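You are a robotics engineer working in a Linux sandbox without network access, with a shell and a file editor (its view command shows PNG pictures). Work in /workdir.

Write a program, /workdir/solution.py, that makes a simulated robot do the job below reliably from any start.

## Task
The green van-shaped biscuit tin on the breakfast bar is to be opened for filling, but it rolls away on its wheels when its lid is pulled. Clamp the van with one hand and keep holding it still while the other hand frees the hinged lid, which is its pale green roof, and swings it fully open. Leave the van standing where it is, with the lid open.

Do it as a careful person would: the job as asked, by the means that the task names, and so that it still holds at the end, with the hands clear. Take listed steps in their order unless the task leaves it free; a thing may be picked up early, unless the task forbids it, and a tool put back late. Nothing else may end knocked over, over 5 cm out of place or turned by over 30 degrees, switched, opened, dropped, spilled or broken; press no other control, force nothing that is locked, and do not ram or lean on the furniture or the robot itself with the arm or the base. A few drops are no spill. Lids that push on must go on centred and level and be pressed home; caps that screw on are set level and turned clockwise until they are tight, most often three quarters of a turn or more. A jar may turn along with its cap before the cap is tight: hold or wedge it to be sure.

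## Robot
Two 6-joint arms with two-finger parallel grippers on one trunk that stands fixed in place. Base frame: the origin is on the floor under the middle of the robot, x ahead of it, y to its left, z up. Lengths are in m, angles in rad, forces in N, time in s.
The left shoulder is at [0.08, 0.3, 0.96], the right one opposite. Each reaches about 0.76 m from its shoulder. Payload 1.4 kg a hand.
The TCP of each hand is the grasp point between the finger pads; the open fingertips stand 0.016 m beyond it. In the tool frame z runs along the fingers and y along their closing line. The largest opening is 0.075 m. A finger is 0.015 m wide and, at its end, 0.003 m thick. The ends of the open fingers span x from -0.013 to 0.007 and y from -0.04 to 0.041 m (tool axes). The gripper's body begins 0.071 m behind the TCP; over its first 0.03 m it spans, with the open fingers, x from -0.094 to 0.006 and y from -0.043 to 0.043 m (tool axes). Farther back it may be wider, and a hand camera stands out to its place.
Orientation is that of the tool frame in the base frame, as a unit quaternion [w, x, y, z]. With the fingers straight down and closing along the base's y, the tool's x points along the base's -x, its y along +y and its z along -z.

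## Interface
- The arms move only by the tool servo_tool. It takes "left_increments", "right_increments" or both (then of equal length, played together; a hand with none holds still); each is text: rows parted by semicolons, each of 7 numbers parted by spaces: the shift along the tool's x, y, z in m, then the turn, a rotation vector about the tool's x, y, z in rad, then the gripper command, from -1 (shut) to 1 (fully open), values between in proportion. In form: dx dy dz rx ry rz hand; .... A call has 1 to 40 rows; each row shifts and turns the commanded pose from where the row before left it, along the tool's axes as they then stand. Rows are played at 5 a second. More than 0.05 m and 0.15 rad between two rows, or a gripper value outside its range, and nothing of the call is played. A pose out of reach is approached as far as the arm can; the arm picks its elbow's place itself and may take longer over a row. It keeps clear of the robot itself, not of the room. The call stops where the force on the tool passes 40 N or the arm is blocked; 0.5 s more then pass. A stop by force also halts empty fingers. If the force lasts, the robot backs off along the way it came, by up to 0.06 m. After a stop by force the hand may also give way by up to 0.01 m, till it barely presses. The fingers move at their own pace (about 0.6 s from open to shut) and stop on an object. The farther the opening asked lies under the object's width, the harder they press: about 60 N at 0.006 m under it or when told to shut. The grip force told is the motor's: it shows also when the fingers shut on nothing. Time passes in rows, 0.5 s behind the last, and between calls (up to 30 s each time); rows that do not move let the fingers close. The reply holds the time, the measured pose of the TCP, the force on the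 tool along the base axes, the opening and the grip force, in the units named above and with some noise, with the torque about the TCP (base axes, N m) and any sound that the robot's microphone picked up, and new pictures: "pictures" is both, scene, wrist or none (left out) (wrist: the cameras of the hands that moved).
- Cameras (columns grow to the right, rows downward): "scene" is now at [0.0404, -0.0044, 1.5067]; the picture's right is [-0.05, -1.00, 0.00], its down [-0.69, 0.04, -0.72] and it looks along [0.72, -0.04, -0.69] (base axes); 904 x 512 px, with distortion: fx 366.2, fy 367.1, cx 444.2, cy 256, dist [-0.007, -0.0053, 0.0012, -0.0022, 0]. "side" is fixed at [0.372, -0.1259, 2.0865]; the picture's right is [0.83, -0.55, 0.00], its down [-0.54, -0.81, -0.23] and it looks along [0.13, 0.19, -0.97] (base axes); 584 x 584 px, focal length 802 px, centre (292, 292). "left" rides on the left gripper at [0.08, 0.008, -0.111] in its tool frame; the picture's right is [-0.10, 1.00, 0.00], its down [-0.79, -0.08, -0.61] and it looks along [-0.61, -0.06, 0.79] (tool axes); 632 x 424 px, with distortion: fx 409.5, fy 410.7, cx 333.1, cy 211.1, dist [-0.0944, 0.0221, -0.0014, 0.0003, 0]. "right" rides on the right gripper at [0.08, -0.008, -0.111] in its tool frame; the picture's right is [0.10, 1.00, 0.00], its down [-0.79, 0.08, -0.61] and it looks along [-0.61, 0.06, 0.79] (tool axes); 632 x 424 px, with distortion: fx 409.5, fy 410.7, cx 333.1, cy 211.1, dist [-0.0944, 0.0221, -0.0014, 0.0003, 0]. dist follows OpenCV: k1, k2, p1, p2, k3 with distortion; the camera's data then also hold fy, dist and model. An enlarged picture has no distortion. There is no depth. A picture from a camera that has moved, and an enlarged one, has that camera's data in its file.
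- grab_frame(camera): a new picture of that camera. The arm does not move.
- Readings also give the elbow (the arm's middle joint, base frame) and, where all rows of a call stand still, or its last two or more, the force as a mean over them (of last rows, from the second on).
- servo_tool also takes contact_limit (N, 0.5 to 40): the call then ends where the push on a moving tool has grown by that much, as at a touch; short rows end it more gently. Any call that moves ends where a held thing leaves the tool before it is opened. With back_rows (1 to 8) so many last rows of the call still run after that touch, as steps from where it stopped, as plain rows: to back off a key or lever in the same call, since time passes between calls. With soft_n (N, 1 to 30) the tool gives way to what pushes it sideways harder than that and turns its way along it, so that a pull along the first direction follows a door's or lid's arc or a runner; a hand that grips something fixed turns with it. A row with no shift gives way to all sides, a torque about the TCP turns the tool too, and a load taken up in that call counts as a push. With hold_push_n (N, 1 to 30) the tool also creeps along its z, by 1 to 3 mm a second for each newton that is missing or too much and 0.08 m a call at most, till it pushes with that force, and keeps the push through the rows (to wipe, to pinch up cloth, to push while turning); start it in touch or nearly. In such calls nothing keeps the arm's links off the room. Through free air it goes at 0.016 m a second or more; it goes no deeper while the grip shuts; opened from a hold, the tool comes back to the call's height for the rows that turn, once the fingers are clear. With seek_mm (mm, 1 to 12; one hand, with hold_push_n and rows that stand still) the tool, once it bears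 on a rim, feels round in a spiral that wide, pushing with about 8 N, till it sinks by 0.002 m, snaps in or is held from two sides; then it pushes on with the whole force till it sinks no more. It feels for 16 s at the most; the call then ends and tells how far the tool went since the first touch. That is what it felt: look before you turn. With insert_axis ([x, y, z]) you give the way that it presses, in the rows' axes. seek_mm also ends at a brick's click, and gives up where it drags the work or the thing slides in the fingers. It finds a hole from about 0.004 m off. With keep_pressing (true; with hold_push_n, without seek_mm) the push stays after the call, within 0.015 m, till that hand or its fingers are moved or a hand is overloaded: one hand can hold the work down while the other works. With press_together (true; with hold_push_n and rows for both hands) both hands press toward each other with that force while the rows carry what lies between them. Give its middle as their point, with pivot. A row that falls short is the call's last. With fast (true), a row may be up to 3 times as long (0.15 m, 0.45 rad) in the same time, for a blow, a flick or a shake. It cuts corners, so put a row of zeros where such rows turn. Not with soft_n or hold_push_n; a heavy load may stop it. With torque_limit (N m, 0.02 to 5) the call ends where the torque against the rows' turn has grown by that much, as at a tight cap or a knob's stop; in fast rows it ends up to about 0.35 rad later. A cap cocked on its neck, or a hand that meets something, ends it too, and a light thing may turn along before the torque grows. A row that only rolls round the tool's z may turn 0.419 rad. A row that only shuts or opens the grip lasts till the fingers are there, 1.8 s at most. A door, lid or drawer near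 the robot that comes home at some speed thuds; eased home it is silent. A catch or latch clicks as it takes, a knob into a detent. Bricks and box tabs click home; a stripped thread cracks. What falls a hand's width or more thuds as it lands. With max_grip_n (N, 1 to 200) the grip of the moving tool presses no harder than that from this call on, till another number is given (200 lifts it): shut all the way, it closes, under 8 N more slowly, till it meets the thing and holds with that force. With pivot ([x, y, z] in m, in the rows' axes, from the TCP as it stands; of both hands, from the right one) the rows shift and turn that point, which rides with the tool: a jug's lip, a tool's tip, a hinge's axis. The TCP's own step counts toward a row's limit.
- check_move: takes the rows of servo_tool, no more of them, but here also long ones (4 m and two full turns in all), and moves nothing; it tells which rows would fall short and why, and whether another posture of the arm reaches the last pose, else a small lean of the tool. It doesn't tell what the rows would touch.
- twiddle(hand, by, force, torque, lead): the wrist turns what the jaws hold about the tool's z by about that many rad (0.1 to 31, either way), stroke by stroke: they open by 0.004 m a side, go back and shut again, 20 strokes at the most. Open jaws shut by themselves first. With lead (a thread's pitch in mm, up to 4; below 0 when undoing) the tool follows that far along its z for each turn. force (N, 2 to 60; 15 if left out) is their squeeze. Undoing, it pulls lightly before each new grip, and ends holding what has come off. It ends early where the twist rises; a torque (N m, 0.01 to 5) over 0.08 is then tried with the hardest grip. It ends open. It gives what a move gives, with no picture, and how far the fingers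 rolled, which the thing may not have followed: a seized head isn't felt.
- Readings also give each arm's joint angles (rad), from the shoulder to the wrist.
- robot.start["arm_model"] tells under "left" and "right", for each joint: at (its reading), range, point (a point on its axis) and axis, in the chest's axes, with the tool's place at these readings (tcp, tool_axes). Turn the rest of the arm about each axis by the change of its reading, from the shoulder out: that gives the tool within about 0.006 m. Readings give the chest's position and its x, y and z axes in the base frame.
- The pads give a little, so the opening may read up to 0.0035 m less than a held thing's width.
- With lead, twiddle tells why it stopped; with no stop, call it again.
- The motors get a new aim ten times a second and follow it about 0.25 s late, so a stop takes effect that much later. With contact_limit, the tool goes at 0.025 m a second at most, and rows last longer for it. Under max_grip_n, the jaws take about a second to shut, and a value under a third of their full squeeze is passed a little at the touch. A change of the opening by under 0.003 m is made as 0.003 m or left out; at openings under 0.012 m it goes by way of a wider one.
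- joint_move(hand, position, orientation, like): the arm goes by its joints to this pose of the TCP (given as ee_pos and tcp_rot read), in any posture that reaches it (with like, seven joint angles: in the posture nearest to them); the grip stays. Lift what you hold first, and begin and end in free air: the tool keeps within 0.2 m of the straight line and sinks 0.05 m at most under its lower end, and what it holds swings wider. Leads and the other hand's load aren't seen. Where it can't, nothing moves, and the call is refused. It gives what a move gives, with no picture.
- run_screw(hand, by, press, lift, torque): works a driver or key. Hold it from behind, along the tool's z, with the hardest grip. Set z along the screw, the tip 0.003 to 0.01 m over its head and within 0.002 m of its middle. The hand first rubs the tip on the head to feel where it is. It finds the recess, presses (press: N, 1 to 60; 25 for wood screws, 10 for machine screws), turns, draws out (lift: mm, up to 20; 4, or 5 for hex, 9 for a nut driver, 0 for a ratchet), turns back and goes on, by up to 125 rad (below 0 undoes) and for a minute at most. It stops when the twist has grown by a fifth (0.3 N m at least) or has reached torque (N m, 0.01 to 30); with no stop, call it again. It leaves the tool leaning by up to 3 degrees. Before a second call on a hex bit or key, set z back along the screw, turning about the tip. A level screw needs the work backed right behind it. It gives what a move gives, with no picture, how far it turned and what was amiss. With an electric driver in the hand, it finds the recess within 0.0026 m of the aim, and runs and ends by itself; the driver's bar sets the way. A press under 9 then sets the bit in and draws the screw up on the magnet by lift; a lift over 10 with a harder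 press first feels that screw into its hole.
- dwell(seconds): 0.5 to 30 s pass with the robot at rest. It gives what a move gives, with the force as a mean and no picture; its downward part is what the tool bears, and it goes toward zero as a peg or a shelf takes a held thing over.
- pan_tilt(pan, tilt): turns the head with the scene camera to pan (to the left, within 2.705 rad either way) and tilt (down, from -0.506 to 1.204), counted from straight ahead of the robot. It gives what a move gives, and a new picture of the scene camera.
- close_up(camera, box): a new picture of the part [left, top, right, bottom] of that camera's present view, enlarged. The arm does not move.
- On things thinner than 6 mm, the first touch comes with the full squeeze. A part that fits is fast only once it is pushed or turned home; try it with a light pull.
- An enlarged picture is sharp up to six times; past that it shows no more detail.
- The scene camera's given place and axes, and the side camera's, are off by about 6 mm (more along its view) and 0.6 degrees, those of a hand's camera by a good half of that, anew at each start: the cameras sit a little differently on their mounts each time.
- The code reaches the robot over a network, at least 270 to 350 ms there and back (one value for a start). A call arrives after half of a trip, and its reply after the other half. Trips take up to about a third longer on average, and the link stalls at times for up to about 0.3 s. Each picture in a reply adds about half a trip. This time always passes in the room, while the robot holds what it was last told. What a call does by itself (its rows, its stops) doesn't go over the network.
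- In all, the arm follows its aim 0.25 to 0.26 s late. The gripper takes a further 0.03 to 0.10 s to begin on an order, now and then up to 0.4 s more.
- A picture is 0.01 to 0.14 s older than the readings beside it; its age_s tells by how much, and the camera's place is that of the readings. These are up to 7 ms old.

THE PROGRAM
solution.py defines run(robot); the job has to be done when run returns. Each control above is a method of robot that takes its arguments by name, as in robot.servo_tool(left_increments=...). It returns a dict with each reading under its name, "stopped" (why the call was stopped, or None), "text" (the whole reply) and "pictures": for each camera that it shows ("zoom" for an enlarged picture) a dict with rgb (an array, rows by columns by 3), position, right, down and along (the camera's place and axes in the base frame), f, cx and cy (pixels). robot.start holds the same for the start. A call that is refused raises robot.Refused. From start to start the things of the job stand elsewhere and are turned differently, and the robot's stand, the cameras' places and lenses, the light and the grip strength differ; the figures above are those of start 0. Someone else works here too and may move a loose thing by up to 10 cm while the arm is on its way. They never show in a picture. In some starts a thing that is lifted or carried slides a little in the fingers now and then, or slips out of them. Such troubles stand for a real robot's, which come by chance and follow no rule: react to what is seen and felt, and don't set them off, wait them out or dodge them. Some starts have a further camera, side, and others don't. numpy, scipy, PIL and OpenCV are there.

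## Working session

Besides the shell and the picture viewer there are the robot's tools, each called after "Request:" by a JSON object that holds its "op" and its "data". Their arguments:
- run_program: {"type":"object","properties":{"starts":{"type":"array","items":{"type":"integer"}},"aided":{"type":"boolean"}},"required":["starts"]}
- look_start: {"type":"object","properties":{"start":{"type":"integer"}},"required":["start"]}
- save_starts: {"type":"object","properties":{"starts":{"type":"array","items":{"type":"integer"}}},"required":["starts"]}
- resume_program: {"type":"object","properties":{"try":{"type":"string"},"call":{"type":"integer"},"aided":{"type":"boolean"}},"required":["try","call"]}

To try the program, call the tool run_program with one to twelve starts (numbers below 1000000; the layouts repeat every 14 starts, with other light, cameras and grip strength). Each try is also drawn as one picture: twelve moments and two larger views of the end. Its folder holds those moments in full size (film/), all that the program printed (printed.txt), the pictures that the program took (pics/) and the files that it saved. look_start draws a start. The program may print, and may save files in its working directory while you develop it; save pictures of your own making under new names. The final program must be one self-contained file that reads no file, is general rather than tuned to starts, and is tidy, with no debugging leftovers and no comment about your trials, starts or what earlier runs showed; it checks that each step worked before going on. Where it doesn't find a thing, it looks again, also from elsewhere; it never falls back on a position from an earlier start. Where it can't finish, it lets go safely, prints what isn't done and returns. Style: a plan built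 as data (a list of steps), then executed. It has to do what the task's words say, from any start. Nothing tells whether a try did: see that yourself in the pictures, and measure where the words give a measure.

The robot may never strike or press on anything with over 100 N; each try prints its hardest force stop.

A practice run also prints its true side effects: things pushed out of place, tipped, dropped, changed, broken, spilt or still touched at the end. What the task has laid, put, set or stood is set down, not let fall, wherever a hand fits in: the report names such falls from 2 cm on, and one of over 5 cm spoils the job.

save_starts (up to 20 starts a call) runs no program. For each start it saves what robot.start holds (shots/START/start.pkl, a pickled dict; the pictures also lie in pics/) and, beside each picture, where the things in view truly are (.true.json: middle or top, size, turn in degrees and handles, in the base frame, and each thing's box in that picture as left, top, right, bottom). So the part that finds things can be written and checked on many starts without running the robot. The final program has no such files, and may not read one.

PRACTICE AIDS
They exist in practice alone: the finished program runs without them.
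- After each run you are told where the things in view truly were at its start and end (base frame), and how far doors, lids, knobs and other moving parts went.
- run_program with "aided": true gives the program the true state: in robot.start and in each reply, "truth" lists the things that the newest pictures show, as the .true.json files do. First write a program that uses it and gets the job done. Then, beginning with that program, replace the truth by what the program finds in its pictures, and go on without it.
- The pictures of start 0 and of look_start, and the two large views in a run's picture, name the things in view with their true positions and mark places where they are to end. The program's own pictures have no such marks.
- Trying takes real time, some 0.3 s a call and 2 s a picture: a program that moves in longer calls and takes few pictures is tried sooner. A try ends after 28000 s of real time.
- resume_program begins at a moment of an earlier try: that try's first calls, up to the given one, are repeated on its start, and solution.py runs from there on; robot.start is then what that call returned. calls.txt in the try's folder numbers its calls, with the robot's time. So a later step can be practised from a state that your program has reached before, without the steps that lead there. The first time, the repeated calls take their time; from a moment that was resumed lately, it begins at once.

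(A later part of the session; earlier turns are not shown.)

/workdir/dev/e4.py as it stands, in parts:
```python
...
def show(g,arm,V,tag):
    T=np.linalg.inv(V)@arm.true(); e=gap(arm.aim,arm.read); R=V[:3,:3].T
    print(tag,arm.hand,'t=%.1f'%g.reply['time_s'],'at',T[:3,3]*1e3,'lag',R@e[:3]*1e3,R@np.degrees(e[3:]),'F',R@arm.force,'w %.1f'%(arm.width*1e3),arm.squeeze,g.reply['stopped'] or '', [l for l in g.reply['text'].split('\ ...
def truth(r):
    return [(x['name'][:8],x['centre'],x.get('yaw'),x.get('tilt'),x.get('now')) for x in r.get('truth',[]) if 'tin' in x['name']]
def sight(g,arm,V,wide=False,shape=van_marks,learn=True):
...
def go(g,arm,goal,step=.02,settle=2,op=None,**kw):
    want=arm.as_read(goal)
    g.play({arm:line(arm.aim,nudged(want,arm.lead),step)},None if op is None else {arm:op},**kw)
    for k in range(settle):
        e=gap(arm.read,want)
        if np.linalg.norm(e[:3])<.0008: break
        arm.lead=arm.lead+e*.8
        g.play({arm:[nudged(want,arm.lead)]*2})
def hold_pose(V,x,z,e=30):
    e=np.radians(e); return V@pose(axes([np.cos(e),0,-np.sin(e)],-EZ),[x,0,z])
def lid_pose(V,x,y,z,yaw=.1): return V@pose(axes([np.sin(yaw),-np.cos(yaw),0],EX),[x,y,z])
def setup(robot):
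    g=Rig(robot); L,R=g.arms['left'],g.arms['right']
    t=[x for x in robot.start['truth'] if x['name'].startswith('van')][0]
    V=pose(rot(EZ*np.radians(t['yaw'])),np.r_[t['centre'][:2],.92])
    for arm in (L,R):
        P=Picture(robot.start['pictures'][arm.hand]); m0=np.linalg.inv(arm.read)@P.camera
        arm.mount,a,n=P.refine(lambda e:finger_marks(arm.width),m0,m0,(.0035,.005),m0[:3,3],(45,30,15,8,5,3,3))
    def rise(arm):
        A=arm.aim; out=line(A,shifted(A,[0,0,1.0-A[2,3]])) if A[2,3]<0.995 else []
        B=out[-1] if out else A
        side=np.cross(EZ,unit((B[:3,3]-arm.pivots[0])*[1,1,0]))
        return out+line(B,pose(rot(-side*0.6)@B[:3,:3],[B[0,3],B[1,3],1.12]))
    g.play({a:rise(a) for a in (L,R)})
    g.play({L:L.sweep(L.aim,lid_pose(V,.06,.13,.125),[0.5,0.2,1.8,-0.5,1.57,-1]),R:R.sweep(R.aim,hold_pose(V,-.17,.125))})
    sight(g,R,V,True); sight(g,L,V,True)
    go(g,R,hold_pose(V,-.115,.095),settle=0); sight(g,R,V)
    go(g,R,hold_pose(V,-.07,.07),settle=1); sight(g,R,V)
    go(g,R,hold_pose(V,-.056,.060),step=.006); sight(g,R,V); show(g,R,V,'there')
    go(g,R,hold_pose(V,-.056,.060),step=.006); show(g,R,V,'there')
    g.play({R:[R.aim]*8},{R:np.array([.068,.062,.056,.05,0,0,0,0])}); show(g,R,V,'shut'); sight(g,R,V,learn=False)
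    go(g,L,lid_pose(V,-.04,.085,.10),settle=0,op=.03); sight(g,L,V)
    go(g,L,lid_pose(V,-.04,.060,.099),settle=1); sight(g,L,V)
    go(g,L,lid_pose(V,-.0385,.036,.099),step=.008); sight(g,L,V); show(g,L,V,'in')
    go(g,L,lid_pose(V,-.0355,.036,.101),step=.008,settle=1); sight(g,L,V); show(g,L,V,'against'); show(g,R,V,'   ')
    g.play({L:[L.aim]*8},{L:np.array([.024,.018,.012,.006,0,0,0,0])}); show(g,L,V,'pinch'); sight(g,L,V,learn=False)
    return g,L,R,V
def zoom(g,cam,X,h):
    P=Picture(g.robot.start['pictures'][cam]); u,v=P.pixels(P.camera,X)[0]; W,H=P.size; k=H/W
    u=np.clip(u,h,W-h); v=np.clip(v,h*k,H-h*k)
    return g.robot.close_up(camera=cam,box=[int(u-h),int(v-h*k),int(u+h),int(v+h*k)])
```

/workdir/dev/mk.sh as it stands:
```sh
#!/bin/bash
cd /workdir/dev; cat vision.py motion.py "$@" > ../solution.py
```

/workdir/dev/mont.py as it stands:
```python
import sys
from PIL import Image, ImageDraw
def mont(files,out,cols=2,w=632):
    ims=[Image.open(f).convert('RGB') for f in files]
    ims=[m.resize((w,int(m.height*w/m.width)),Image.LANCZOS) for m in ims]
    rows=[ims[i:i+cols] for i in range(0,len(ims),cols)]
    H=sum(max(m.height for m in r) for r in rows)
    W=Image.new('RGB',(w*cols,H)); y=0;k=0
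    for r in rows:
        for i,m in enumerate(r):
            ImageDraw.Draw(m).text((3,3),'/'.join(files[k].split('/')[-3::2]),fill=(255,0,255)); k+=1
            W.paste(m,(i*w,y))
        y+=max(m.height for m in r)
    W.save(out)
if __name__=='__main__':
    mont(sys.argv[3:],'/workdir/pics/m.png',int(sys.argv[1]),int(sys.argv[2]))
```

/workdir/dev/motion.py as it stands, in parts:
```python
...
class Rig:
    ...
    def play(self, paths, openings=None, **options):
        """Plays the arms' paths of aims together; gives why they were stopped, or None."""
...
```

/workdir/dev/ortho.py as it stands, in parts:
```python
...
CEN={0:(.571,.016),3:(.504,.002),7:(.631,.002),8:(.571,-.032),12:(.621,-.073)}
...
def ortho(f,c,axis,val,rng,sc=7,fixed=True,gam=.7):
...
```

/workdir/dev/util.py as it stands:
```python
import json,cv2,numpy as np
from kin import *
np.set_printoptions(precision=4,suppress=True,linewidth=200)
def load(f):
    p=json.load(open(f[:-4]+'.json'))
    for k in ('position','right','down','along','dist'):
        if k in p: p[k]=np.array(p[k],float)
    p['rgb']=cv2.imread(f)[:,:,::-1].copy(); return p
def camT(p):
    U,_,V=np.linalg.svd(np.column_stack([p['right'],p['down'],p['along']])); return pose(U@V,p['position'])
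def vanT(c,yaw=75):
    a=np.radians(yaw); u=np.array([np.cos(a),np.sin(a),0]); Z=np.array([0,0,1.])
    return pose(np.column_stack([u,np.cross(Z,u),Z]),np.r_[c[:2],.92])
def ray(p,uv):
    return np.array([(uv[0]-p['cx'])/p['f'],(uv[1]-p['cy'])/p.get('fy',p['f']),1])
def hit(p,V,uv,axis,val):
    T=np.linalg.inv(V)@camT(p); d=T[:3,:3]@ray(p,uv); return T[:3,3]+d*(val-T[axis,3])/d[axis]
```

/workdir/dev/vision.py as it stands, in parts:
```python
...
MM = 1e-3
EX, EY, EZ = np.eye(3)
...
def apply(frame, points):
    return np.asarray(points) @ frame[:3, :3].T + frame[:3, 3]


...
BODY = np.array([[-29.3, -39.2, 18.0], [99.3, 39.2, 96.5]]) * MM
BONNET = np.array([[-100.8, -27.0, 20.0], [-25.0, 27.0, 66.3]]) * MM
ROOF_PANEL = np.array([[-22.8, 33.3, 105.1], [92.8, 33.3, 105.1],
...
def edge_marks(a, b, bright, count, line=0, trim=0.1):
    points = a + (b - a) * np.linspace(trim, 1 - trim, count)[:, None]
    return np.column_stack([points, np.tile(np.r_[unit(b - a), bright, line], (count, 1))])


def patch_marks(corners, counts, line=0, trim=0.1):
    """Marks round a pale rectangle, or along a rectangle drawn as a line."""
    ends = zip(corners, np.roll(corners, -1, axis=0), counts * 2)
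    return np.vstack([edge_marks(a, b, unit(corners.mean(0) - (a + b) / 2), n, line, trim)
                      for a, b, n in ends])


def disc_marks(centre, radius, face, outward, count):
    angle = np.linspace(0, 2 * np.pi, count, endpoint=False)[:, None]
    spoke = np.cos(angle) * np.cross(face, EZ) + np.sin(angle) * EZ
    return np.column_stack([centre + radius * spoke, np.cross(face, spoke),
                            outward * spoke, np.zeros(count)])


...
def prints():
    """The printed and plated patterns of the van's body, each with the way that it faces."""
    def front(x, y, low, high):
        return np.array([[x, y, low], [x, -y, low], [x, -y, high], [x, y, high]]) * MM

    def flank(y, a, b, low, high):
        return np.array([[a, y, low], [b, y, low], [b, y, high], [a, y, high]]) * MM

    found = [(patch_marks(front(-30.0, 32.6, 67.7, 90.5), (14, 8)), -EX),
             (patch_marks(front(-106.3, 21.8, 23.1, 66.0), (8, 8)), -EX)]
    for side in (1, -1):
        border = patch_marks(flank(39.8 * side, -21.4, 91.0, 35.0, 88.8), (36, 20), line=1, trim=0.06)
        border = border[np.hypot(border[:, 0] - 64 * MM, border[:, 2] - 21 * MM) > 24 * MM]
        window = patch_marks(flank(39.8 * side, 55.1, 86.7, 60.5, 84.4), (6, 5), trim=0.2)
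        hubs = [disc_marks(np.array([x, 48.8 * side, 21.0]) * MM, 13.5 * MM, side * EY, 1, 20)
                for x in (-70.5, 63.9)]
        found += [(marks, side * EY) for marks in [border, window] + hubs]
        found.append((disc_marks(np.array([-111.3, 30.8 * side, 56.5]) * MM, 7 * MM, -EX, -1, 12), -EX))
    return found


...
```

View /workdir/pics/m.png

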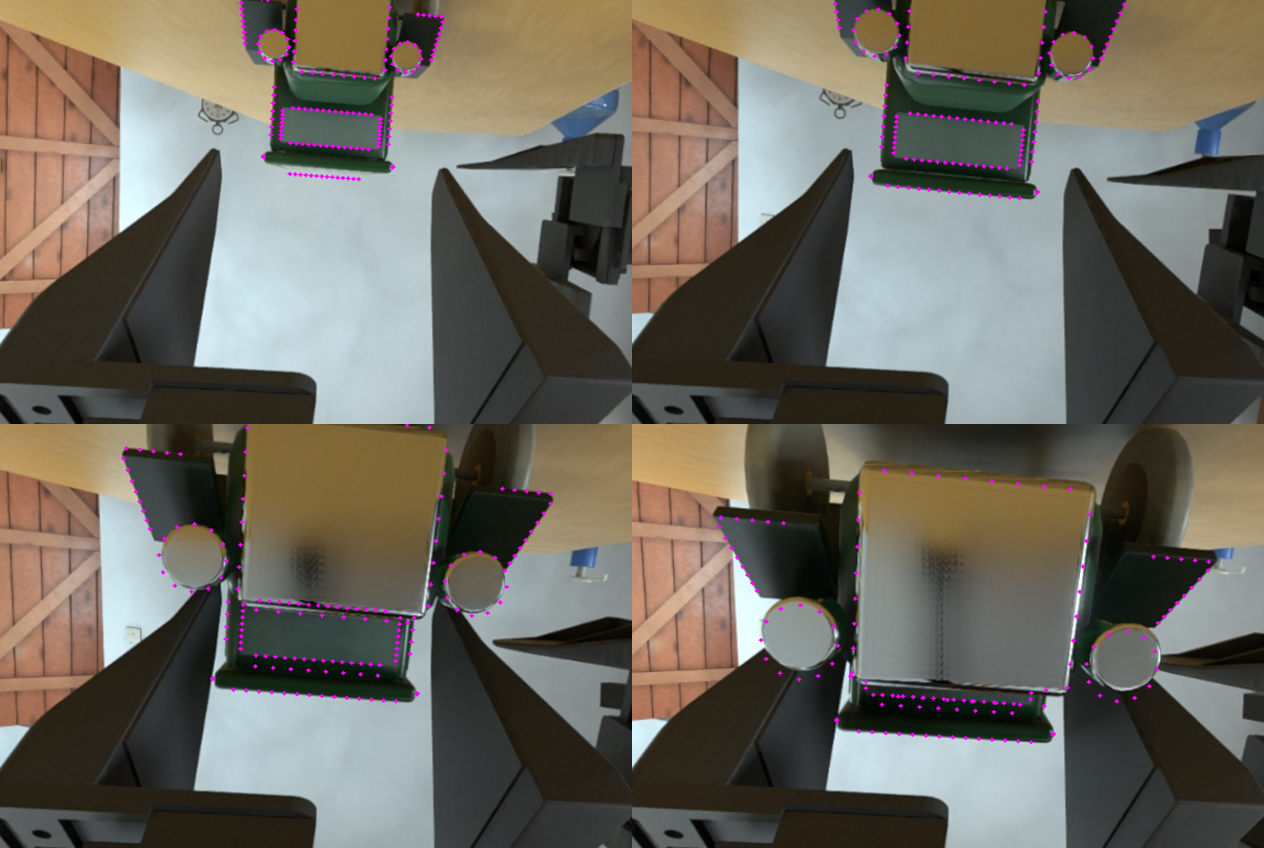

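```bash
cd /workdir/dev && python3 - <<'E'
s=open('vision.py').read()
s=s.replace("""    found = [(patch_marks(front(-30.0, 32.6, 67.7, 90.5), (14, 8)), -EX),
             (patch_marks(front(-106.3, 21.8, 23.1, 66.0), (8, 8)), -EX)]""","""    found = [(patch_marks(front(-30.0, 32.1, 68.2, 90.7), (14, 8)), -EX),
             (patch_marks(front(-104.0, 21.5, 23.9, 66.2), (8, 8)), -EX)]""")
s=s.replace("""        found.append((disc_marks(np.array([-111.3, 30.8 * side, 56.5]) * MM, 7 * MM, -EX, -1, 12), -EX))
""","""        lamp = disc_marks(np.array([-106.9, 30.8 * side, 56.0]) * MM, 7 * MM, -EX, -1, 12)
        corner = np.array([-103.6, 47.8 * side, 34.8]) * MM
        wing = np.vstack([edge_marks(corner, corner + np.array([19.6, 0, 16.1]) * MM, side * EY, 8),
                          edge_marks(corner, corner - 14 * MM * side * EY, -EZ, 5)])
        found += [(lamp, -EX), (wing, -EX)]
""")
s=s.replace("BONNET = np.array([[-100.8, -27.0, 20.0], [-25.0, 27.0, 66.3]]) * MM","BONNET = np.array([[-103.0, -28.0, 20.0], [-25.0, 28.0, 66.3]]) * MM")
open('vision.py','w').write(s)
s=open('e4.py').read()
a=s.index("    go(g,R,hold_pose(V,-.07,.07)"); b=s.index("    return g,L,R,V")
s=s[:a]+"""    go(g,R,hold_pose(V,-.085,.074),settle=1); sight(g,R,V)
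    go(g,R,hold_pose(V,-.073,.0625),step=.006); sight(g,R,V,learn=False); show(g,R,V,'there')
    g.play({R:[R.aim]*8},{R:np.array([.068,.062,.056,.05,0,0,0,0])}); show(g,R,V,'shut'); sight(g,R,V,learn=False)
    go(g,L,lid_pose(V,-.04,.085,.09),settle=0,op=.014); sight(g,L,V)
    go(g,L,lid_pose(V,-.041,.062,.082),settle=1); sight(g,L,V)
    go(g,L,lid_pose(V,-.040,.034,.082),step=.008,settle=1); sight(g,L,V); show(g,L,V,'in')
    go(g,L,lid_pose(V,-.037,.034,.082),step=.008,settle=1); sight(g,L,V); show(g,L,V,'against'); show(g,R,V,'   ')
"""+s[b:]
open('e4.py','w').write(s)
E
cat > e6.py <<'E'
def run(robot):
    g,L,R,V=setup(robot)
    zoom(g,'scene',apply(V,[-.02,0,.09]),90); zoom(g,'side',apply(V,[-.03,0,.09]),70)
    for w in (.018,.022,.026,.030,.034,.038,.042,.014):
        g.play({L:[L.aim]*2},{L:w},pictures='wrist')
        show(g,L,V,'open%d'%(w*1e3)); show(g,R,V,'     '); print('      ',truth(g.reply))
    zoom(g,'scene',apply(V,[-.02,0,.09]),90); robot.grab_frame(camera='left'); robot.grab_frame(camera='right')
E
./mk.sh e4.py e6.py
```

```text
(no output)
```

Request:
{"op": "run_program", "data": {"starts": [0], "aided": true}}

```text
start 0: the program ran to its end; ended at 50 s after 39 calls; force stops 0; side effects: tin van is still touched; picture: runs/009_start0/film.png
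truly, at the start (base frame, m): van-shaped biscuit tin middle [0.571, 0.016, 0.977], turned 75.0 degrees; biscuit tin lid middle [0.579, 0.049, 1.021], turned to -0.0 degrees (shut 0.0, open 110.0); ballpoint pen middle [0.399, -0.482, 0.924], turned -130.0 degrees; rear van wheels middle [0.587, 0.078, 0.941], turned to 0.0 degrees (shut 0.0, open 360.0); front van wheels middle [0.552, -0.052, 0.941], turned to 0.0 degrees (shut 0.0, open 360.0)
truly, at the end (base frame, m): van-shaped biscuit tin middle [0.574, 0.025, 0.977], turned 75.0 degrees; biscuit tin lid middle [0.583, 0.059, 1.031], turned to 8.9 degrees (shut 0.0, open 110.0); front van wheels middle [0.556, -0.043, 0.941], turned to 25.6 degrees (shut 0.0, open 360.0); rear van wheels middle [0.59, 0.087, 0.941], turned to 26.4 degrees (shut 0.0, open 360.0)
truly, parts that move: biscuit tin lid turns from 0 (shut) to 110 (open) degrees: -0 at the start, -0 to 9 on the way, 8.9 at the end; rear van wheels turns from 0 (shut) to 360 (open) degrees: 0 at the start, 0 to 26.4 on the way, 26.4 at the end; front van wheels turns from 0 (shut) to 360 (open) degrees: 0 at the start, 0 to 25.6 on the way, 25.6 at the end
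[('van-shap', [0.574, 0.025, 0.977], 75.0, 0, None), ('biscuit ', [0.582, 0.058, 1.021], None, None, 0.0)]
open22 left t=39.4 at [-37.9  32.4  80.9] lag [-2.3  0.2  0.7] [0.  0.2 0.2] F [-0.9 -0.4  1. ] w 21.8 0.0  []
      right t=39.4 at [-71.6  -1.3  62. ] lag [-0.4  0.4  3.5] [-0.5 -0.2  0.2] F [-1.7  2.   0.3] w 55.7 58.5  []
       [('van-shap', [0.574, 0.025, 0.977], 75.0, 0, None), ('biscuit ', [0.583, 0.059, 1.03], None, None, 7.8)]
open26 left t=41.1 at [-38.   32.5  83.4] lag [-2.5  0.3  3.2] [-0.6  0.4  0.3] F [-0.6 -1.5  0.5] w 25.8 0.0  []
      right t=41.1 at [-71.6  -1.3  62. ] lag [-0.4  0.4  3.5] [-0.5 -0.2  0.2] F [-0.9  1.4  0.1] w 55.7 58.9  []
       [('van-shap', [0.574, 0.025, 0.977], 75.0, 0, None), ('biscuit ', [0.583, 0.059, 1.03], None, None, 7.7)]
open30 left t=42.8 at [-37.8  32.6  84.9] lag [-2.3  0.4  4.7] [-1.   0.5  0.2] F [-0.4 -1.1  0.1] w 30.0 0.0  []
      right t=42.8 at [-71.6  -1.3  62. ] lag [-0.4  0.4  3.5] [-0.5 -0.2  0.2] F [-1.9  1.7  0.4] w 55.7 58.6  []
       [('van-shap', [0.574, 0.025, 0.977], 75.0, 0, None), ('biscuit ', [0.583, 0.059, 1.03], None, None, 7.7)]
open34 left t=44.2 at [-37.7  32.7  86.5] lag [-2.2  0.5  6.4] [-1.3  0.6  0.2] F [-0.3 -0.3  0. ] w 33.9 0.2  []
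      right t=44.2 at [-71.5  -1.5  62. ] lag [-0.4  0.3  3.5] [-0.4 -0.3  0.1] F [-1.1  2.5  1. ] w 55.7 58.3  []
       [('van-shap', [0.574, 0.025, 0.977], 75.0, 0, None), ('biscuit ', [0.583, 0.059, 1.03], None, None, 7.7)]
open38 left t=45.8 at [-37.7  32.7  88.7] lag [-2.2  0.5  8.6] [-1.7  0.7  0.2] F [-0.8 -0.2  0.4] w 37.8 0.1  []
      right t=45.8 at [-71.5  -1.5  62. ] lag [-0.4  0.3  3.5] [-0.4 -0.3  0.1] F [-1.5  1.6 -0.1] w 55.7 58.2  []
       [('van-shap', [0.574, 0.025, 0.977], 75.0, 0, None), ('biscuit ', [0.583, 0.059, 1.03], None, None, 7.6)]
open42 left t=47.1 at [-38.   33.   90.3] lag [-2.5  0.7 10.2] [-2.1  0.9  0.2] F [-0.4  0.2  0.6] w 41.7 0.2  []
      right t=47.1 at [-71.6  -1.5  61.9] lag [-0.5  0.2  3.4] [-0.4 -0.3  0.1] F [-1.   1.4 -0.3] w 55.7 58.6  []
       [('van-shap', [0.574, 0.025, 0.977], 75.0, 0, None), ('biscuit ', [0.583, 0.059, 1.031], None, None, 9.0)]
open14 left t=48.6 at [-38.1  32.7  86.7] lag [-2.5  0.5  6.5] [-1.1  0.4  0.2] F [-1.  -0.8  0.6] w 13.7 0.1  []
      right t=48.6 at [-71.5  -1.5  61.9] lag [-0.4  0.3  3.4] [-0.4 -0.3  0.1] F [-1.1  1.   0.9] w 55.7 58.9  []
       [('van-shap', [0.574, 0.025, 0.977], 75.0, 0, None), ('biscuit ', [0.583, 0.059, 1.031], None, None, 8.9)]
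```

```bash
cd /workdir/dev && cut -c1-260 ../runs/009_start0/printed.txt | head -26; R=../runs/009_start0/pics; ls $R/*.png | tr '\n' ' '; python3 mont.py 2 700 $(ls $R/*zoom.png) $(ls $R/*left.png | sed -n '5p;7p;8p;13p;14p')
```

```text
  sight right 124 143 at [-169.4   -0.6  123.6] corr [ 2.8 -1.5 -1.7] [ 0.6  5.1 -0.5] [('van-shap', [0.571, 0.016, 0.977], 75.0, 0, None), ('biscuit ', [0.579, 0.049, 1.021], None, None, -0.0)]
  sight left 160 176 at [ 61.2 134.4 130.6] corr [1.1 7.  1.6] [ 0.6 -0.1  1.9] [('van-shap', [0.571, 0.016, 0.977], 75.0, 0, None), ('biscuit ', [0.579, 0.049, 1.021], None, None, -0.0)]
  sight right 138 151 at [-117.8    1.3   95.2] corr [-1.   2.7 -0.7] [0.3 0.3 0.7] [('van-shap', [0.571, 0.016, 0.977], 75.0, 0, None), ('biscuit ', [0.579, 0.049, 1.021], None, None, -0.0)]
  sight right 109 155 at [-85.5   1.3  77.3] corr [-0.2  1.9 -0.5] [-0.  -0.4 -0. ] [('van-shap', [0.571, 0.016, 0.977], 75.0, 0, None), ('biscuit ', [0.579, 0.049, 1.021], None, None, -0.0)]
  sight right 76 123 at [-81.   -1.   61.7] corr [-9.1  0.  -0.2] [-0.2  0.1 -0.4] [('van-shap', [0.573, 0.024, 0.977], 75.0, 0, None), ('biscuit ', [0.582, 0.057, 1.021], None, None, -0.0)]
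there right t=18.9 at [-71.9  -1.   61.8] lag [-0.8  0.7  3.3] [-0.5 -0.3  0.3] F [-2.7  5.1 -1.3] w 75.0 0.2  []
shut right t=22.8 at [-71.8  -1.1  62. ] lag [-0.7  0.6  3.5] [-0.5 -0.2  0.2] F [-1.5  2.2  0. ] w 55.7 58.3  []
  sight right 72 109 at [-80.8   0.3  61.8] corr [-9.   1.4 -0.2] [ 0.   0.1 -0.8] [('van-shap', [0.574, 0.024, 0.977], 75.0, 0, None), ('biscuit ', [0.582, 0.057, 1.021], None, None, -0.0)]
  sight left 75 79 at [-47.9  91.   90.8] corr [-8.7  5.1 -1.5] [-1.8  0.4 -0.5] [('van-shap', [0.574, 0.025, 0.977], 75.0, 0, None), ('biscuit ', [0.582, 0.057, 1.021], None, None, -0.0)]
  sight left 77 83 at [-45.1  61.5  82.2] corr [-3.7 -0.5  0.6] [ 0.9 -0.1 -0.1] [('van-shap', [0.574, 0.025, 0.977], 75.0, 0, None), ('biscuit ', [0.582, 0.058, 1.021], None, None, -0.0)]
  sight left 69 81 at [-40.5  33.7  80.1] corr [-0.8 -0.3  0.3] [0.1 0.  0.1] [('van-shap', [0.574, 0.025, 0.977], 75.0, 0, None), ('biscuit ', [0.582, 0.058, 1.021], None, None, -0.0)]
in left t=32.0 at [-40.5  33.7  80.1] lag [-0.4  3.   0.2] [0.1 0.2 0. ] F [1.1 3.8 1.3] w 14.0 0.1  []
  sight left 70 79 at [-38.1  32.4  79.3] corr [-0.1 -0.3 -0.6] [ 0.1 -0.  -0.1] [('van-shap', [0.574, 0.025, 0.977], 75.0, 0, None), ('biscuit ', [0.582, 0.058, 1.021], None, None, -0.0)]
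against left t=34.9 at [-38.1  32.4  79.3] lag [-2.5  0.2 -0.9] [0.4 0.1 0.2] F [-2.5 -2.1 -0.1] w 14.0 0.0  []
    right t=34.9 at [-71.6  -1.2  62. ] lag [-0.4  0.5  3.5] [-0.5 -0.2  0.2] F [-1.8  2.   0.2] w 55.7 58.8  []
open18 left t=37.8 at [-38.3  32.6  79.7] lag [-2.7  0.3 -0.5] [0.3 0.2 0.3] F [-0.5 -0.8  0.1] w 17.9 0.0  []
      right t=37.8 at [-71.6  -1.2  62. ] lag [-0.4  0.5  3.5] [-0.4 -0.3  0.1] F [-1.4  2.2  0. ] w 55.7 58.7  []
       [('van-shap', [0.574, 0.025, 0.977], 75.0, 0, None), ('biscuit ', [0.582, 0.058, 1.021], None, None, 0.0)]
open22 left t=39.4 at [-37.9  32.4  80.9] lag [-2.3  0.2  0.7] [0.  0.2 0.2] F [-0.9 -0.4  1. ] w 21.8 0.0  []
      right t=39.4 at [-71.6  -1.3  62. ] lag [-0.4  0.4  3.5] [-0.5 -0.2  0.2] F [-1.7  2.   0.3] w 55.7 58.5  []
       [('van-shap', [0.574, 0.025, 0.977], 75.0, 0, None), ('biscuit ', [0.583, 0.059, 1.03], None, None, 7.8)]
open26 left t=41.1 at [-38.   32.5  83.4] lag [-2.5  0.3  3.2] [-0.6  0.4  0.3] F [-0.6 -1.5  0.5] w 25.8 0.0  []
      right t=41.1 at [-71.6  -1.3  62. ] lag [-0.4  0.4  3.5] [-0.5 -0.2  0.2] F [-0.9  1.4  0.1] w 55.7 58.9  []
       [('van-shap', [0.574, 0.025, 0.977], 75.0, 0, None), ('biscuit ', [0.583, 0.059, 1.03], None, None, 7.7)]
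open30 left t=42.8 at [-37.8  32.6  84.9] lag [-2.3  0.4  4.7] [-1.   0.5  0.2] F [-0.4 -1.1  0.1] w 30.0 0.0  []
      right t=42.8 at [-71.6  -1.3  62. ] lag [-0.4  0.4  3.5] [-0.5 -0.2  0.2] F [-1.9  1.7  0.4] w 55.7 58.6  []
../runs/009_start0/pics/000_left.png ../runs/009_start0/pics/000_right.png ../runs/009_start0/pics/000_scene.png ../runs/009_start0/pics/000_side.png ../runs/009_start0/pics/004_right.png ../runs/009_start0/pics/005_left.png ../runs/009_start0/pics/007_right.png ../runs/009_start0/pics/011_right.png ../runs/009_start0/pics/016_right.png ../runs/009_start0/pics/018_right.png ../runs/009_start0/pics/021_left.png ../runs/009_start0/pics/024_left.png ../runs/009_start0/pics/028_left.png ../runs/009_start0/pics/031_left.png ../runs/009_start0/pics/032_zoom.png ../runs/009_start0/pics/033_zoom.png ../runs/009_start0/pics/035_left.png ../runs/009_start0/pics/036_left.png ../runs/009_start0/pics/037_left.png ../runs/009_start0/pics/038_left.png ../runs/009_start0/pics/040_left.png ../runs/009_start0/pics/041_left.png ../runs/009_start0/pics/042_left.png ../runs/009_start0/pics/043_left.png ../runs/009_start0/pics/045_zoom.png ../runs/009_start0/pics/046_left.png ../runs/009_start0/pics/047_right.png 
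```

View /workdir/pics/m.png

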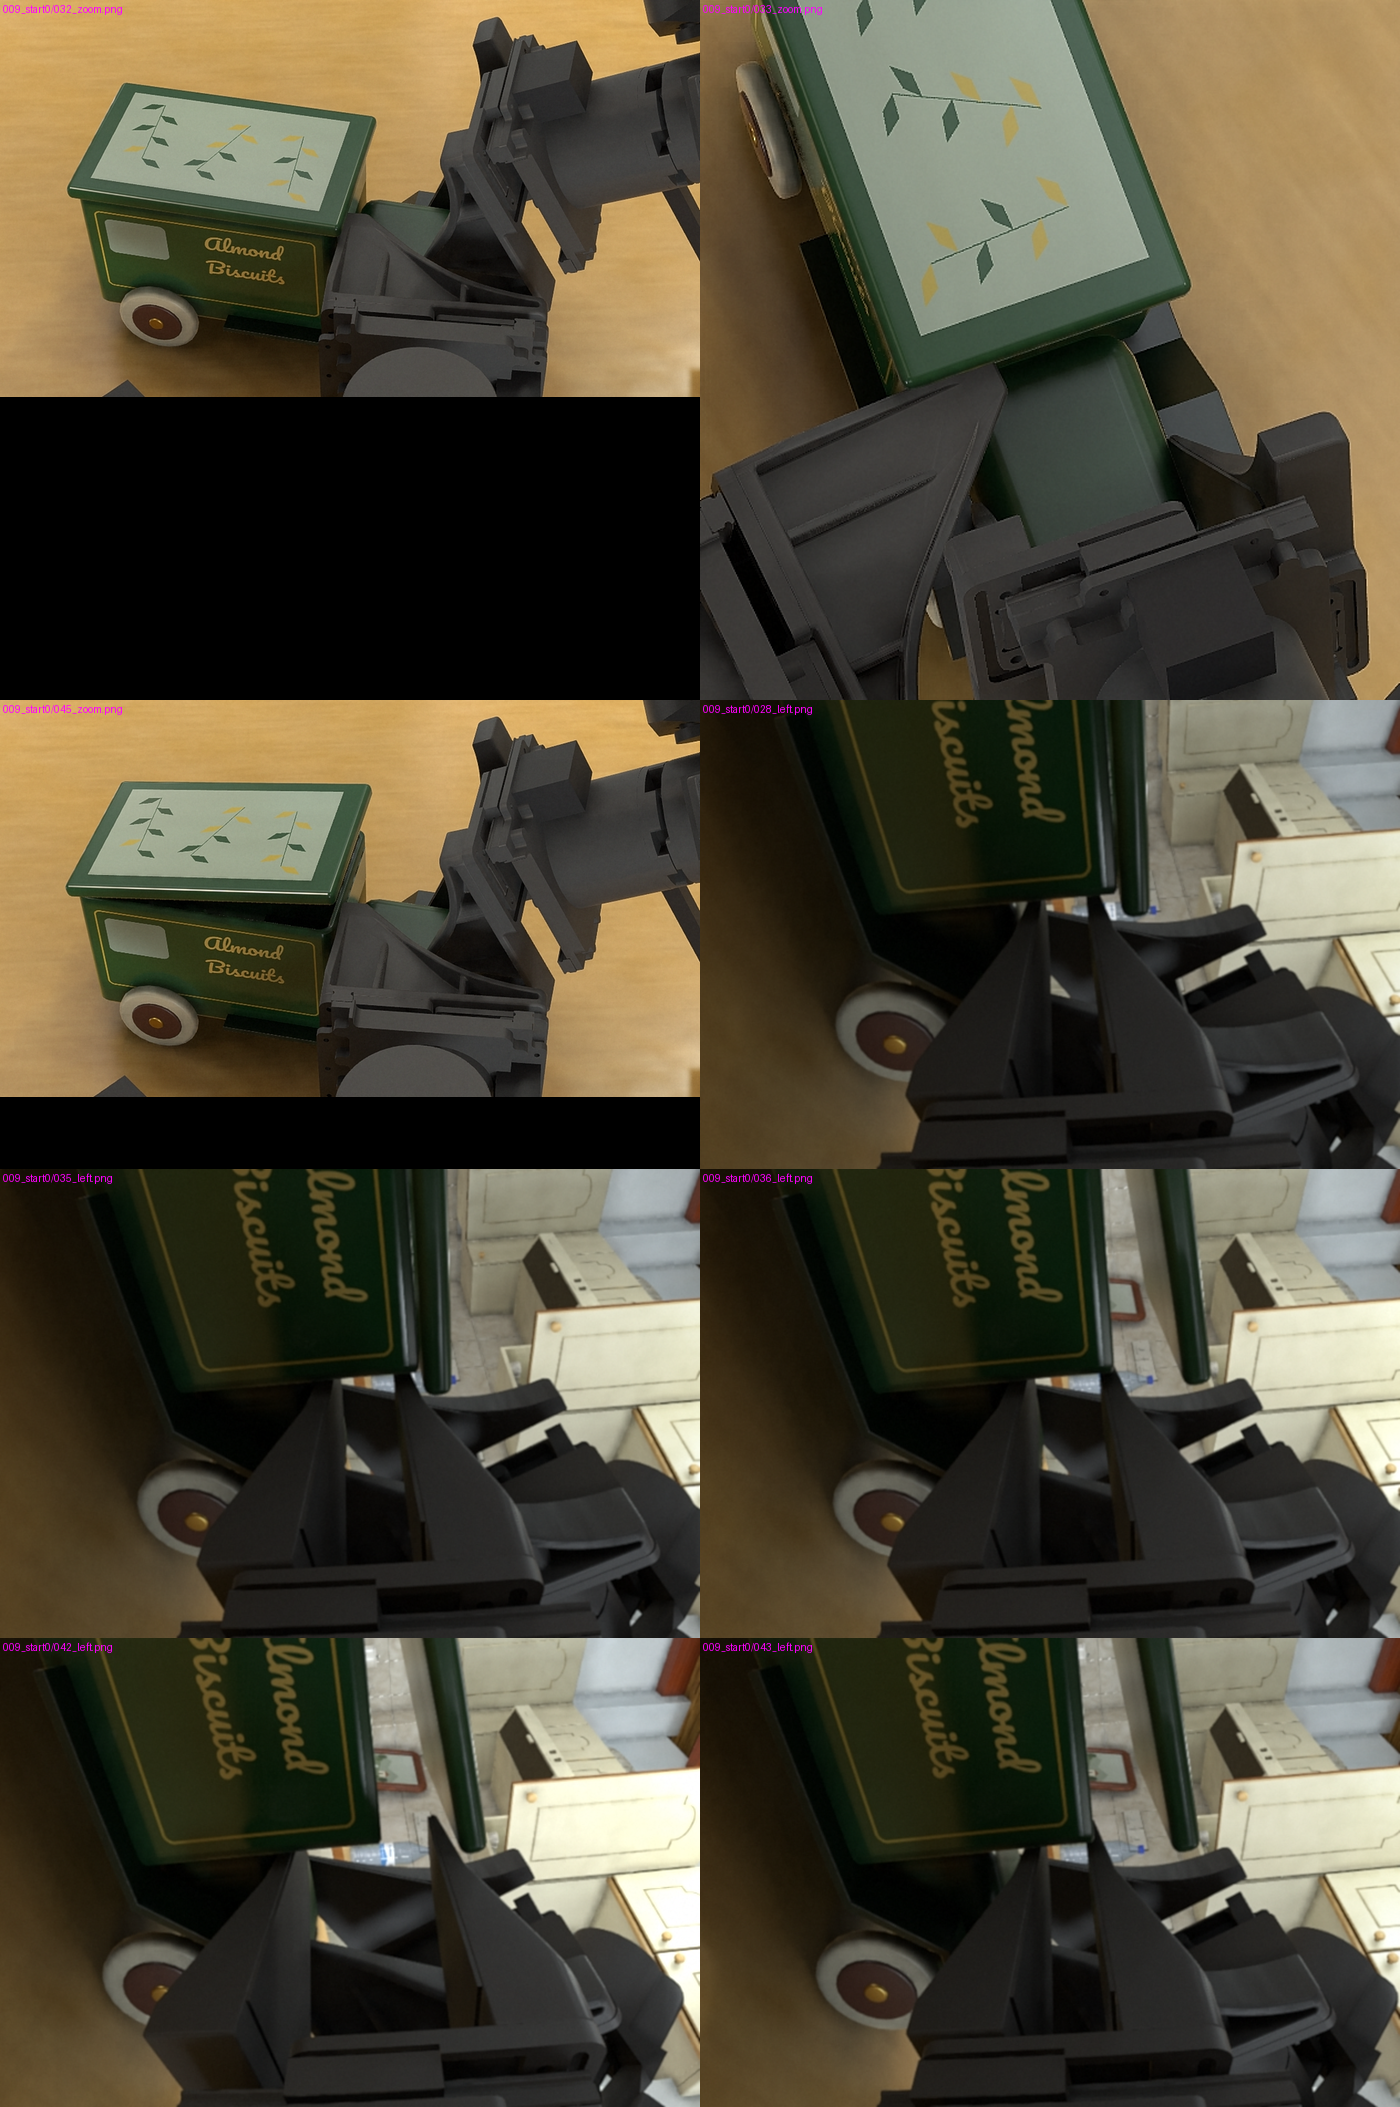

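```bash
cd /workdir/dev && python3 - <<'E'
s=open('e4.py').read()
a=s.index("    go(g,R,hold_pose(V,-.085,.074)"); b=s.index("    return g,L,R,V")
s=s[:a]+s[b:]
open('e4b.py','w').write(s)
E
cat > e7.py <<'E'
def run(robot):
    g,L,R,V=setup(robot)
    go(g,R,hold_pose(V,-.085,.078),settle=1); sight(g,R,V)
    go(g,R,hold_pose(V,-.073,.076),settle=1); sight(g,R,V); show(g,R,V,'over')
    go(g,L,lid_pose(V,.0,.11,.10),settle=0,op=.075); sight(g,L,V)
    for z in (.072,.069,.066,.064,.062,.060,.058,.056,.054):
        go(g,R,hold_pose(V,-.073,z),settle=0); show(g,R,V,'z%d'%(z*1e3)); sight(g,R,V,learn=False)
        if z in(.066,.062,.054): robot.grab_frame(camera='left')
E
./mk.sh e4b.py e7.py
```

```text
(no output)
```

Request:
{"op": "run_program", "data": {"starts": [0], "aided": true}}

```text
start 0: the program ran to its end; ended at 36 s after 35 calls; force stops 0; side effects: tin van is still touched; picture: runs/010_start0/film.png
truly, at the start (base frame, m): van-shaped biscuit tin middle [0.571, 0.016, 0.977], turned 75.0 degrees; biscuit tin lid middle [0.579, 0.049, 1.021], turned to -0.0 degrees (shut 0.0, open 110.0); ballpoint pen middle [0.399, -0.482, 0.924], turned -130.0 degrees; rear van wheels middle [0.587, 0.078, 0.941], turned to 0.0 degrees (shut 0.0, open 360.0); front van wheels middle [0.552, -0.052, 0.941], turned to 0.0 degrees (shut 0.0, open 360.0)
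truly, at the end (base frame, m): van-shaped biscuit tin middle [0.571, 0.016, 0.977], turned 75.0 degrees; biscuit tin lid middle [0.579, 0.049, 1.021], turned to -0.0 degrees (shut 0.0, open 110.0); front van wheels middle [0.552, -0.052, 0.941], turned to 0.1 degrees (shut 0.0, open 360.0); rear van wheels middle [0.587, 0.078, 0.941], turned to 0.1 degrees (shut 0.0, open 360.0)
truly, parts that move: biscuit tin lid turns from 0 (shut) to 110 (open) degrees: -0 at the start, -0 to -0 on the way, -0 at the end; rear van wheels turns from 0 (shut) to 360 (open) degrees: 0 at the start, 0 to 0.1 on the way, 0.1 at the end; front van wheels turns from 0 (shut) to 360 (open) degrees: 0 at the start, 0 to 0.1 on the way, 0.1 at the end
77], 75.0, 0, None), ('biscuit ', [0.579, 0.049, 1.021], None, None, -0.0)]
z69 right t=22.5 at [-71.9  -0.7  70.8] lag [-0.   0.6  3.9] [-0.4 -0.5  0.2] F [ 0.3 -2.   2.5] w 75.0 0.3  []
  sight right 94 136 at [-73.9  -0.7  70.1] corr [-1.9  0.  -0.7] [-0.  -0.8  0. ] [('van-shap', [0.571, 0.016, 0.977], 75.0, 0, None), ('biscuit ', [0.579, 0.049, 1.021], None, None, -0.0)]
z66 right t=24.2 at [-71.9  -1.3  69. ] lag [-0.1  0.   5.1] [-0.5 -0.6  0.2] F [-1.  -1.9  2.4] w 75.0 0.0  []
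  sight right 92 135 at [-73.6  -1.1  68.4] corr [-1.7  0.2 -0.6] [-0.1 -0.7  0.1] [('van-shap', [0.571, 0.016, 0.977], 75.0, 0, None), ('biscuit ', [0.579, 0.049, 1.021], None, None, -0.0)]
z64 right t=26.3 at [-71.8  -1.5  68.4] lag [ 0.1 -0.1  6.6] [-0.7 -0.7  0.3] F [-0.4 -0.8  2.2] w 75.0 0.0  []
  sight right 89 132 at [-73.5  -1.1  67.7] corr [-1.8  0.4 -0.7] [ 0.  -0.7  0. ] [('van-shap', [0.571, 0.016, 0.977], 75.0, 0, None), ('biscuit ', [0.579, 0.049, 1.021], None, None, -0.0)]
z62 right t=27.9 at [-71.7  -1.4  67.3] lag [ 0.2 -0.1  7.5] [-0.7 -0.7  0.3] F [-1.  -0.9  1.5] w 75.0 0.0  []
  sight right 90 131 at [-73.4  -1.2  66.7] corr [-1.8  0.2 -0.6] [ 0.  -0.7  0. ] [('van-shap', [0.571, 0.016, 0.977], 75.0, 0, None), ('biscuit ', [0.579, 0.049, 1.021], None, None, -0.0)]
z60 right t=30.2 at [-71.7  -1.5  65.9] lag [ 0.2 -0.1  8.1] [-0.7 -0.7  0.2] F [-0.8  0.3  1.9] w 75.0 0.0  []
  sight right 85 128 at [-73.4  -1.2  65.3] corr [-1.7  0.3 -0.6] [ 0.  -0.7  0.2] [('van-shap', [0.571, 0.016, 0.977], 75.0, 0, None), ('biscuit ', [0.579, 0.049, 1.021], None, None, -0.0)]
z58 right t=31.8 at [-71.   -2.5  64.8] lag [ 0.8 -1.1  9. ] [-0.9 -0.9  0.2] F [ 0.2 -1.7  2.2] w 75.0 0.1  []
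  sight right 84 124 at [-72.9  -1.9  64.3] corr [-1.9  0.6 -0.4] [ 0.1 -0.7  0.2] [('van-shap', [0.571, 0.016, 0.977], 75.0, 0, None), ('biscuit ', [0.579, 0.049, 1.021], None, None, -0.0)]
z56 right t=33.5 at [-70.4  -3.7  64.9] lag [ 1.4 -2.2 11.2] [-1.4 -1.1  0.3] F [ 0.  -1.6  2.9] w 75.0 0.1  []
  sight right 86 129 at [-72.1  -3.2  64.6] corr [-1.7  0.5 -0.3] [ 0.1 -0.7  0.2] [('van-shap', [0.571, 0.016, 0.977], 75.0, 0, None), ('biscuit ', [0.579, 0.049, 1.021], None, None, -0.0)]
z54 right t=35.1 at [-69.4  -4.3  64.7] lag [ 2.2 -2.6 13.1] [-1.6 -1.5  0.3] F [ 0.2 -3.2  3.3] w 75.0 0.1  []
  sight right 90 128 at [-71.1  -3.6  64.6] corr [-1.7  0.6 -0.2] [ 0.1 -0.7  0.2] [('van-shap', [0.571, 0.016, 0.977], 75.0, 0, None), ('biscuit ', [0.579, 0.049, 1.021], None, None, -0.0)]
```

```bash
cd /workdir/dev && cut -c1-200 ../runs/010_start0/printed.txt | head -12; R=../runs/010_start0/pics; python3 - <<'E'
import glob,cv2,numpy as np
R='../runs/010_start0/pics/'
L=sorted(glob.glob(R+'*left.png')); Rr=sorted(glob.glob(R+'*right.png'))
def g(f,box=None):
    im=cv2.imread(f); 
    if box: im=im[box[1]:box[3],box[0]:box[2]]
    im=cv2.resize(im,(700,470),interpolation=cv2.INTER_CUBIC); return ((im/255)**.55*255).astype(np.uint8)
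cv2.imwrite('../pics/m.png',np.vstack([np.hstack([g(L[-1]),g(L[-1],(150,150,420,330))]),np.hstack([g(Rr[-1]),g('../runs/009_start0/pics/016_right.png')])]))
E
```

```text
  sight right 124 143 at [-168.5   -1.5  124.4] corr [ 3.2 -1.6 -1.7] [ 0.7  5.1 -0.5] [('van-shap', [0.571, 0.016, 0.977], 75.0, 0, None), ('biscuit ', [0.579, 0.049, 1.021], None, None, -0.0)]
  sight left 156 175 at [ 61.7 134.5 130.4] corr [1.4 6.7 1.7] [ 0.7 -0.1  1.9] [('van-shap', [0.571, 0.016, 0.977], 75.0, 0, None), ('biscuit ', [0.579, 0.049, 1.021], None, None, -0.0)]
  sight right 142 158 at [-118.2    1.4   93.2] corr [-1.4  2.6 -0.7] [0.2 0.4 0.6] [('van-shap', [0.571, 0.016, 0.977], 75.0, 0, None), ('biscuit ', [0.579, 0.049, 1.021], None, None, -0.0)]
  sight right 112 155 at [-85.    0.8  81.5] corr [ 0.   1.6 -0.6] [ 0.1 -0.3 -0. ] [('van-shap', [0.571, 0.016, 0.977], 75.0, 0, None), ('biscuit ', [0.579, 0.049, 1.021], None, None, -0.0)]
  sight right 105 150 at [-72.3  -1.   74.8] corr [-0.   0.2 -0.9] [ 0.1 -0.2  0.1] [('van-shap', [0.571, 0.016, 0.977], 75.0, 0, None), ('biscuit ', [0.579, 0.049, 1.021], None, None, -0.0)]
over right t=16.9 at [-72.3  -1.   74.8] lag [-0.3  0.   1.8] [-0.4 -0.3  0.2] F [-2.6  2.8 -0.7] w 75.0 0.1  []
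  sight left 102 106 at [  0.  113.5  96.9] corr [-1.2  2.9 -2. ] [-1.5  0.   0.6] [('van-shap', [0.571, 0.016, 0.977], 75.0, 0, None), ('biscuit ', [0.579, 0.049, 1.021], None, None, -0.0)]
z72 right t=20.9 at [-71.7  -1.5  74.6] lag [ 0.1 -0.2  4.7] [-0.4 -0.6  0.3] F [-0.5 -1.5  3. ] w 75.0 0.0  []
  sight right 110 151 at [-72.3  -1.3  74.8] corr [-0.5  0.2  0.3] [-0.1 -0.1 -0. ] [('van-shap', [0.571, 0.016, 0.977], 75.0, 0, None), ('biscuit ', [0.579, 0.049, 1.021], None, None, -0.0)]
z69 right t=22.5 at [-71.9  -0.7  70.8] lag [-0.   0.6  3.9] [-0.4 -0.5  0.2] F [ 0.3 -2.   2.5] w 75.0 0.3  []
  sight right 94 136 at [-73.9  -0.7  70.1] corr [-1.9  0.  -0.7] [-0.  -0.8  0. ] [('van-shap', [0.571, 0.016, 0.977], 75.0, 0, None), ('biscuit ', [0.579, 0.049, 1.021], None, None, -0.0)]
z66 right t=24.2 at [-71.9  -1.3  69. ] lag [-0.1  0.   5.1] [-0.5 -0.6  0.2] F [-1.  -1.9  2.4] w 75.0 0.0  []
```

View /workdir/pics/m.png

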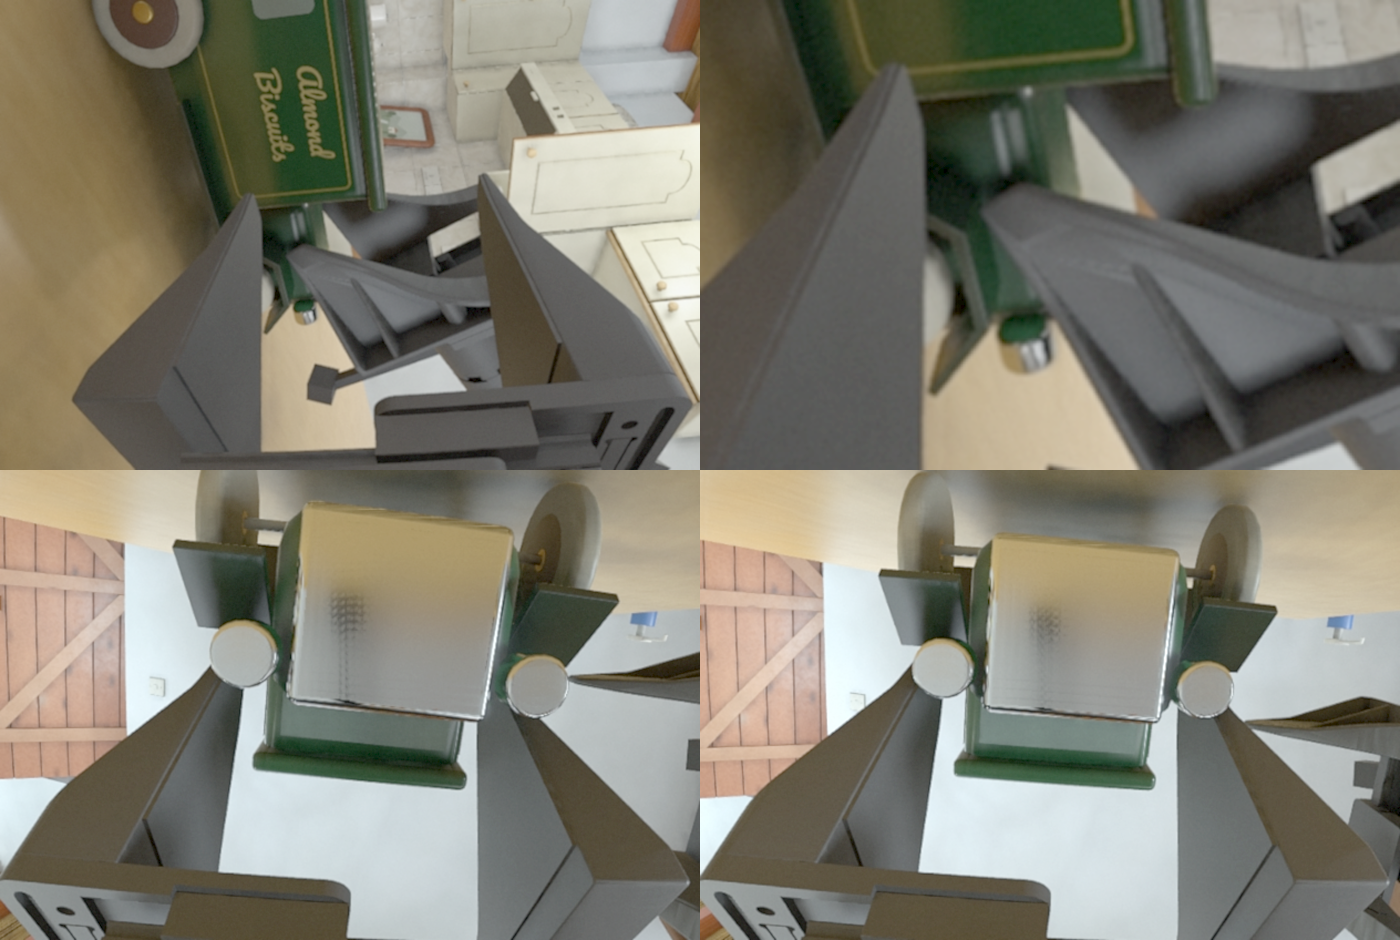

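```bash
cd /workdir/dev && cat > /tmp/o.py <<'E'
import sys; sys.path.insert(0,'/workdir/dev')
from ortho import *
import glob
a=ortho('../runs/005_start7/pics/006_left.png',CEN[7],1,47.8,((-115,-20),(10,80)),7,False,.45)
b=ortho('../runs/005_start0/pics/001_zoom.png',CEN[0],1,47.8,((-115,-20),(10,80)),7,True,.45)
L=sorted(glob.glob('../runs/010_start0/pics/*left.png'))
c=ortho(L[-1],CEN[0],1,35.5,((-115,-20),(10,80)),7,False,.45)
d=ortho(L[-3],CEN[0],1,38,((-115,-20),(10,80)),7,False,.45)
Image.fromarray(np.vstack([np.hstack([a,b]),np.hstack([c,d])])).save('../pics/m.png')
E
python3 /tmp/o.py
```

```text
../runs/005_start7/pics/006_left.png 68.877716 74 [0.0359 0.2143 0.1117]
../runs/005_start0/pics/001_zoom.png 278.0 281 [-0.1541  0.5002  0.5863]
../runs/010_start0/pics/041_left.png 101.781815 128 [0.07   0.234  0.1032]
../runs/010_start0/pics/025_left.png 102.99328 129 [0.0699 0.2343 0.1031]
```

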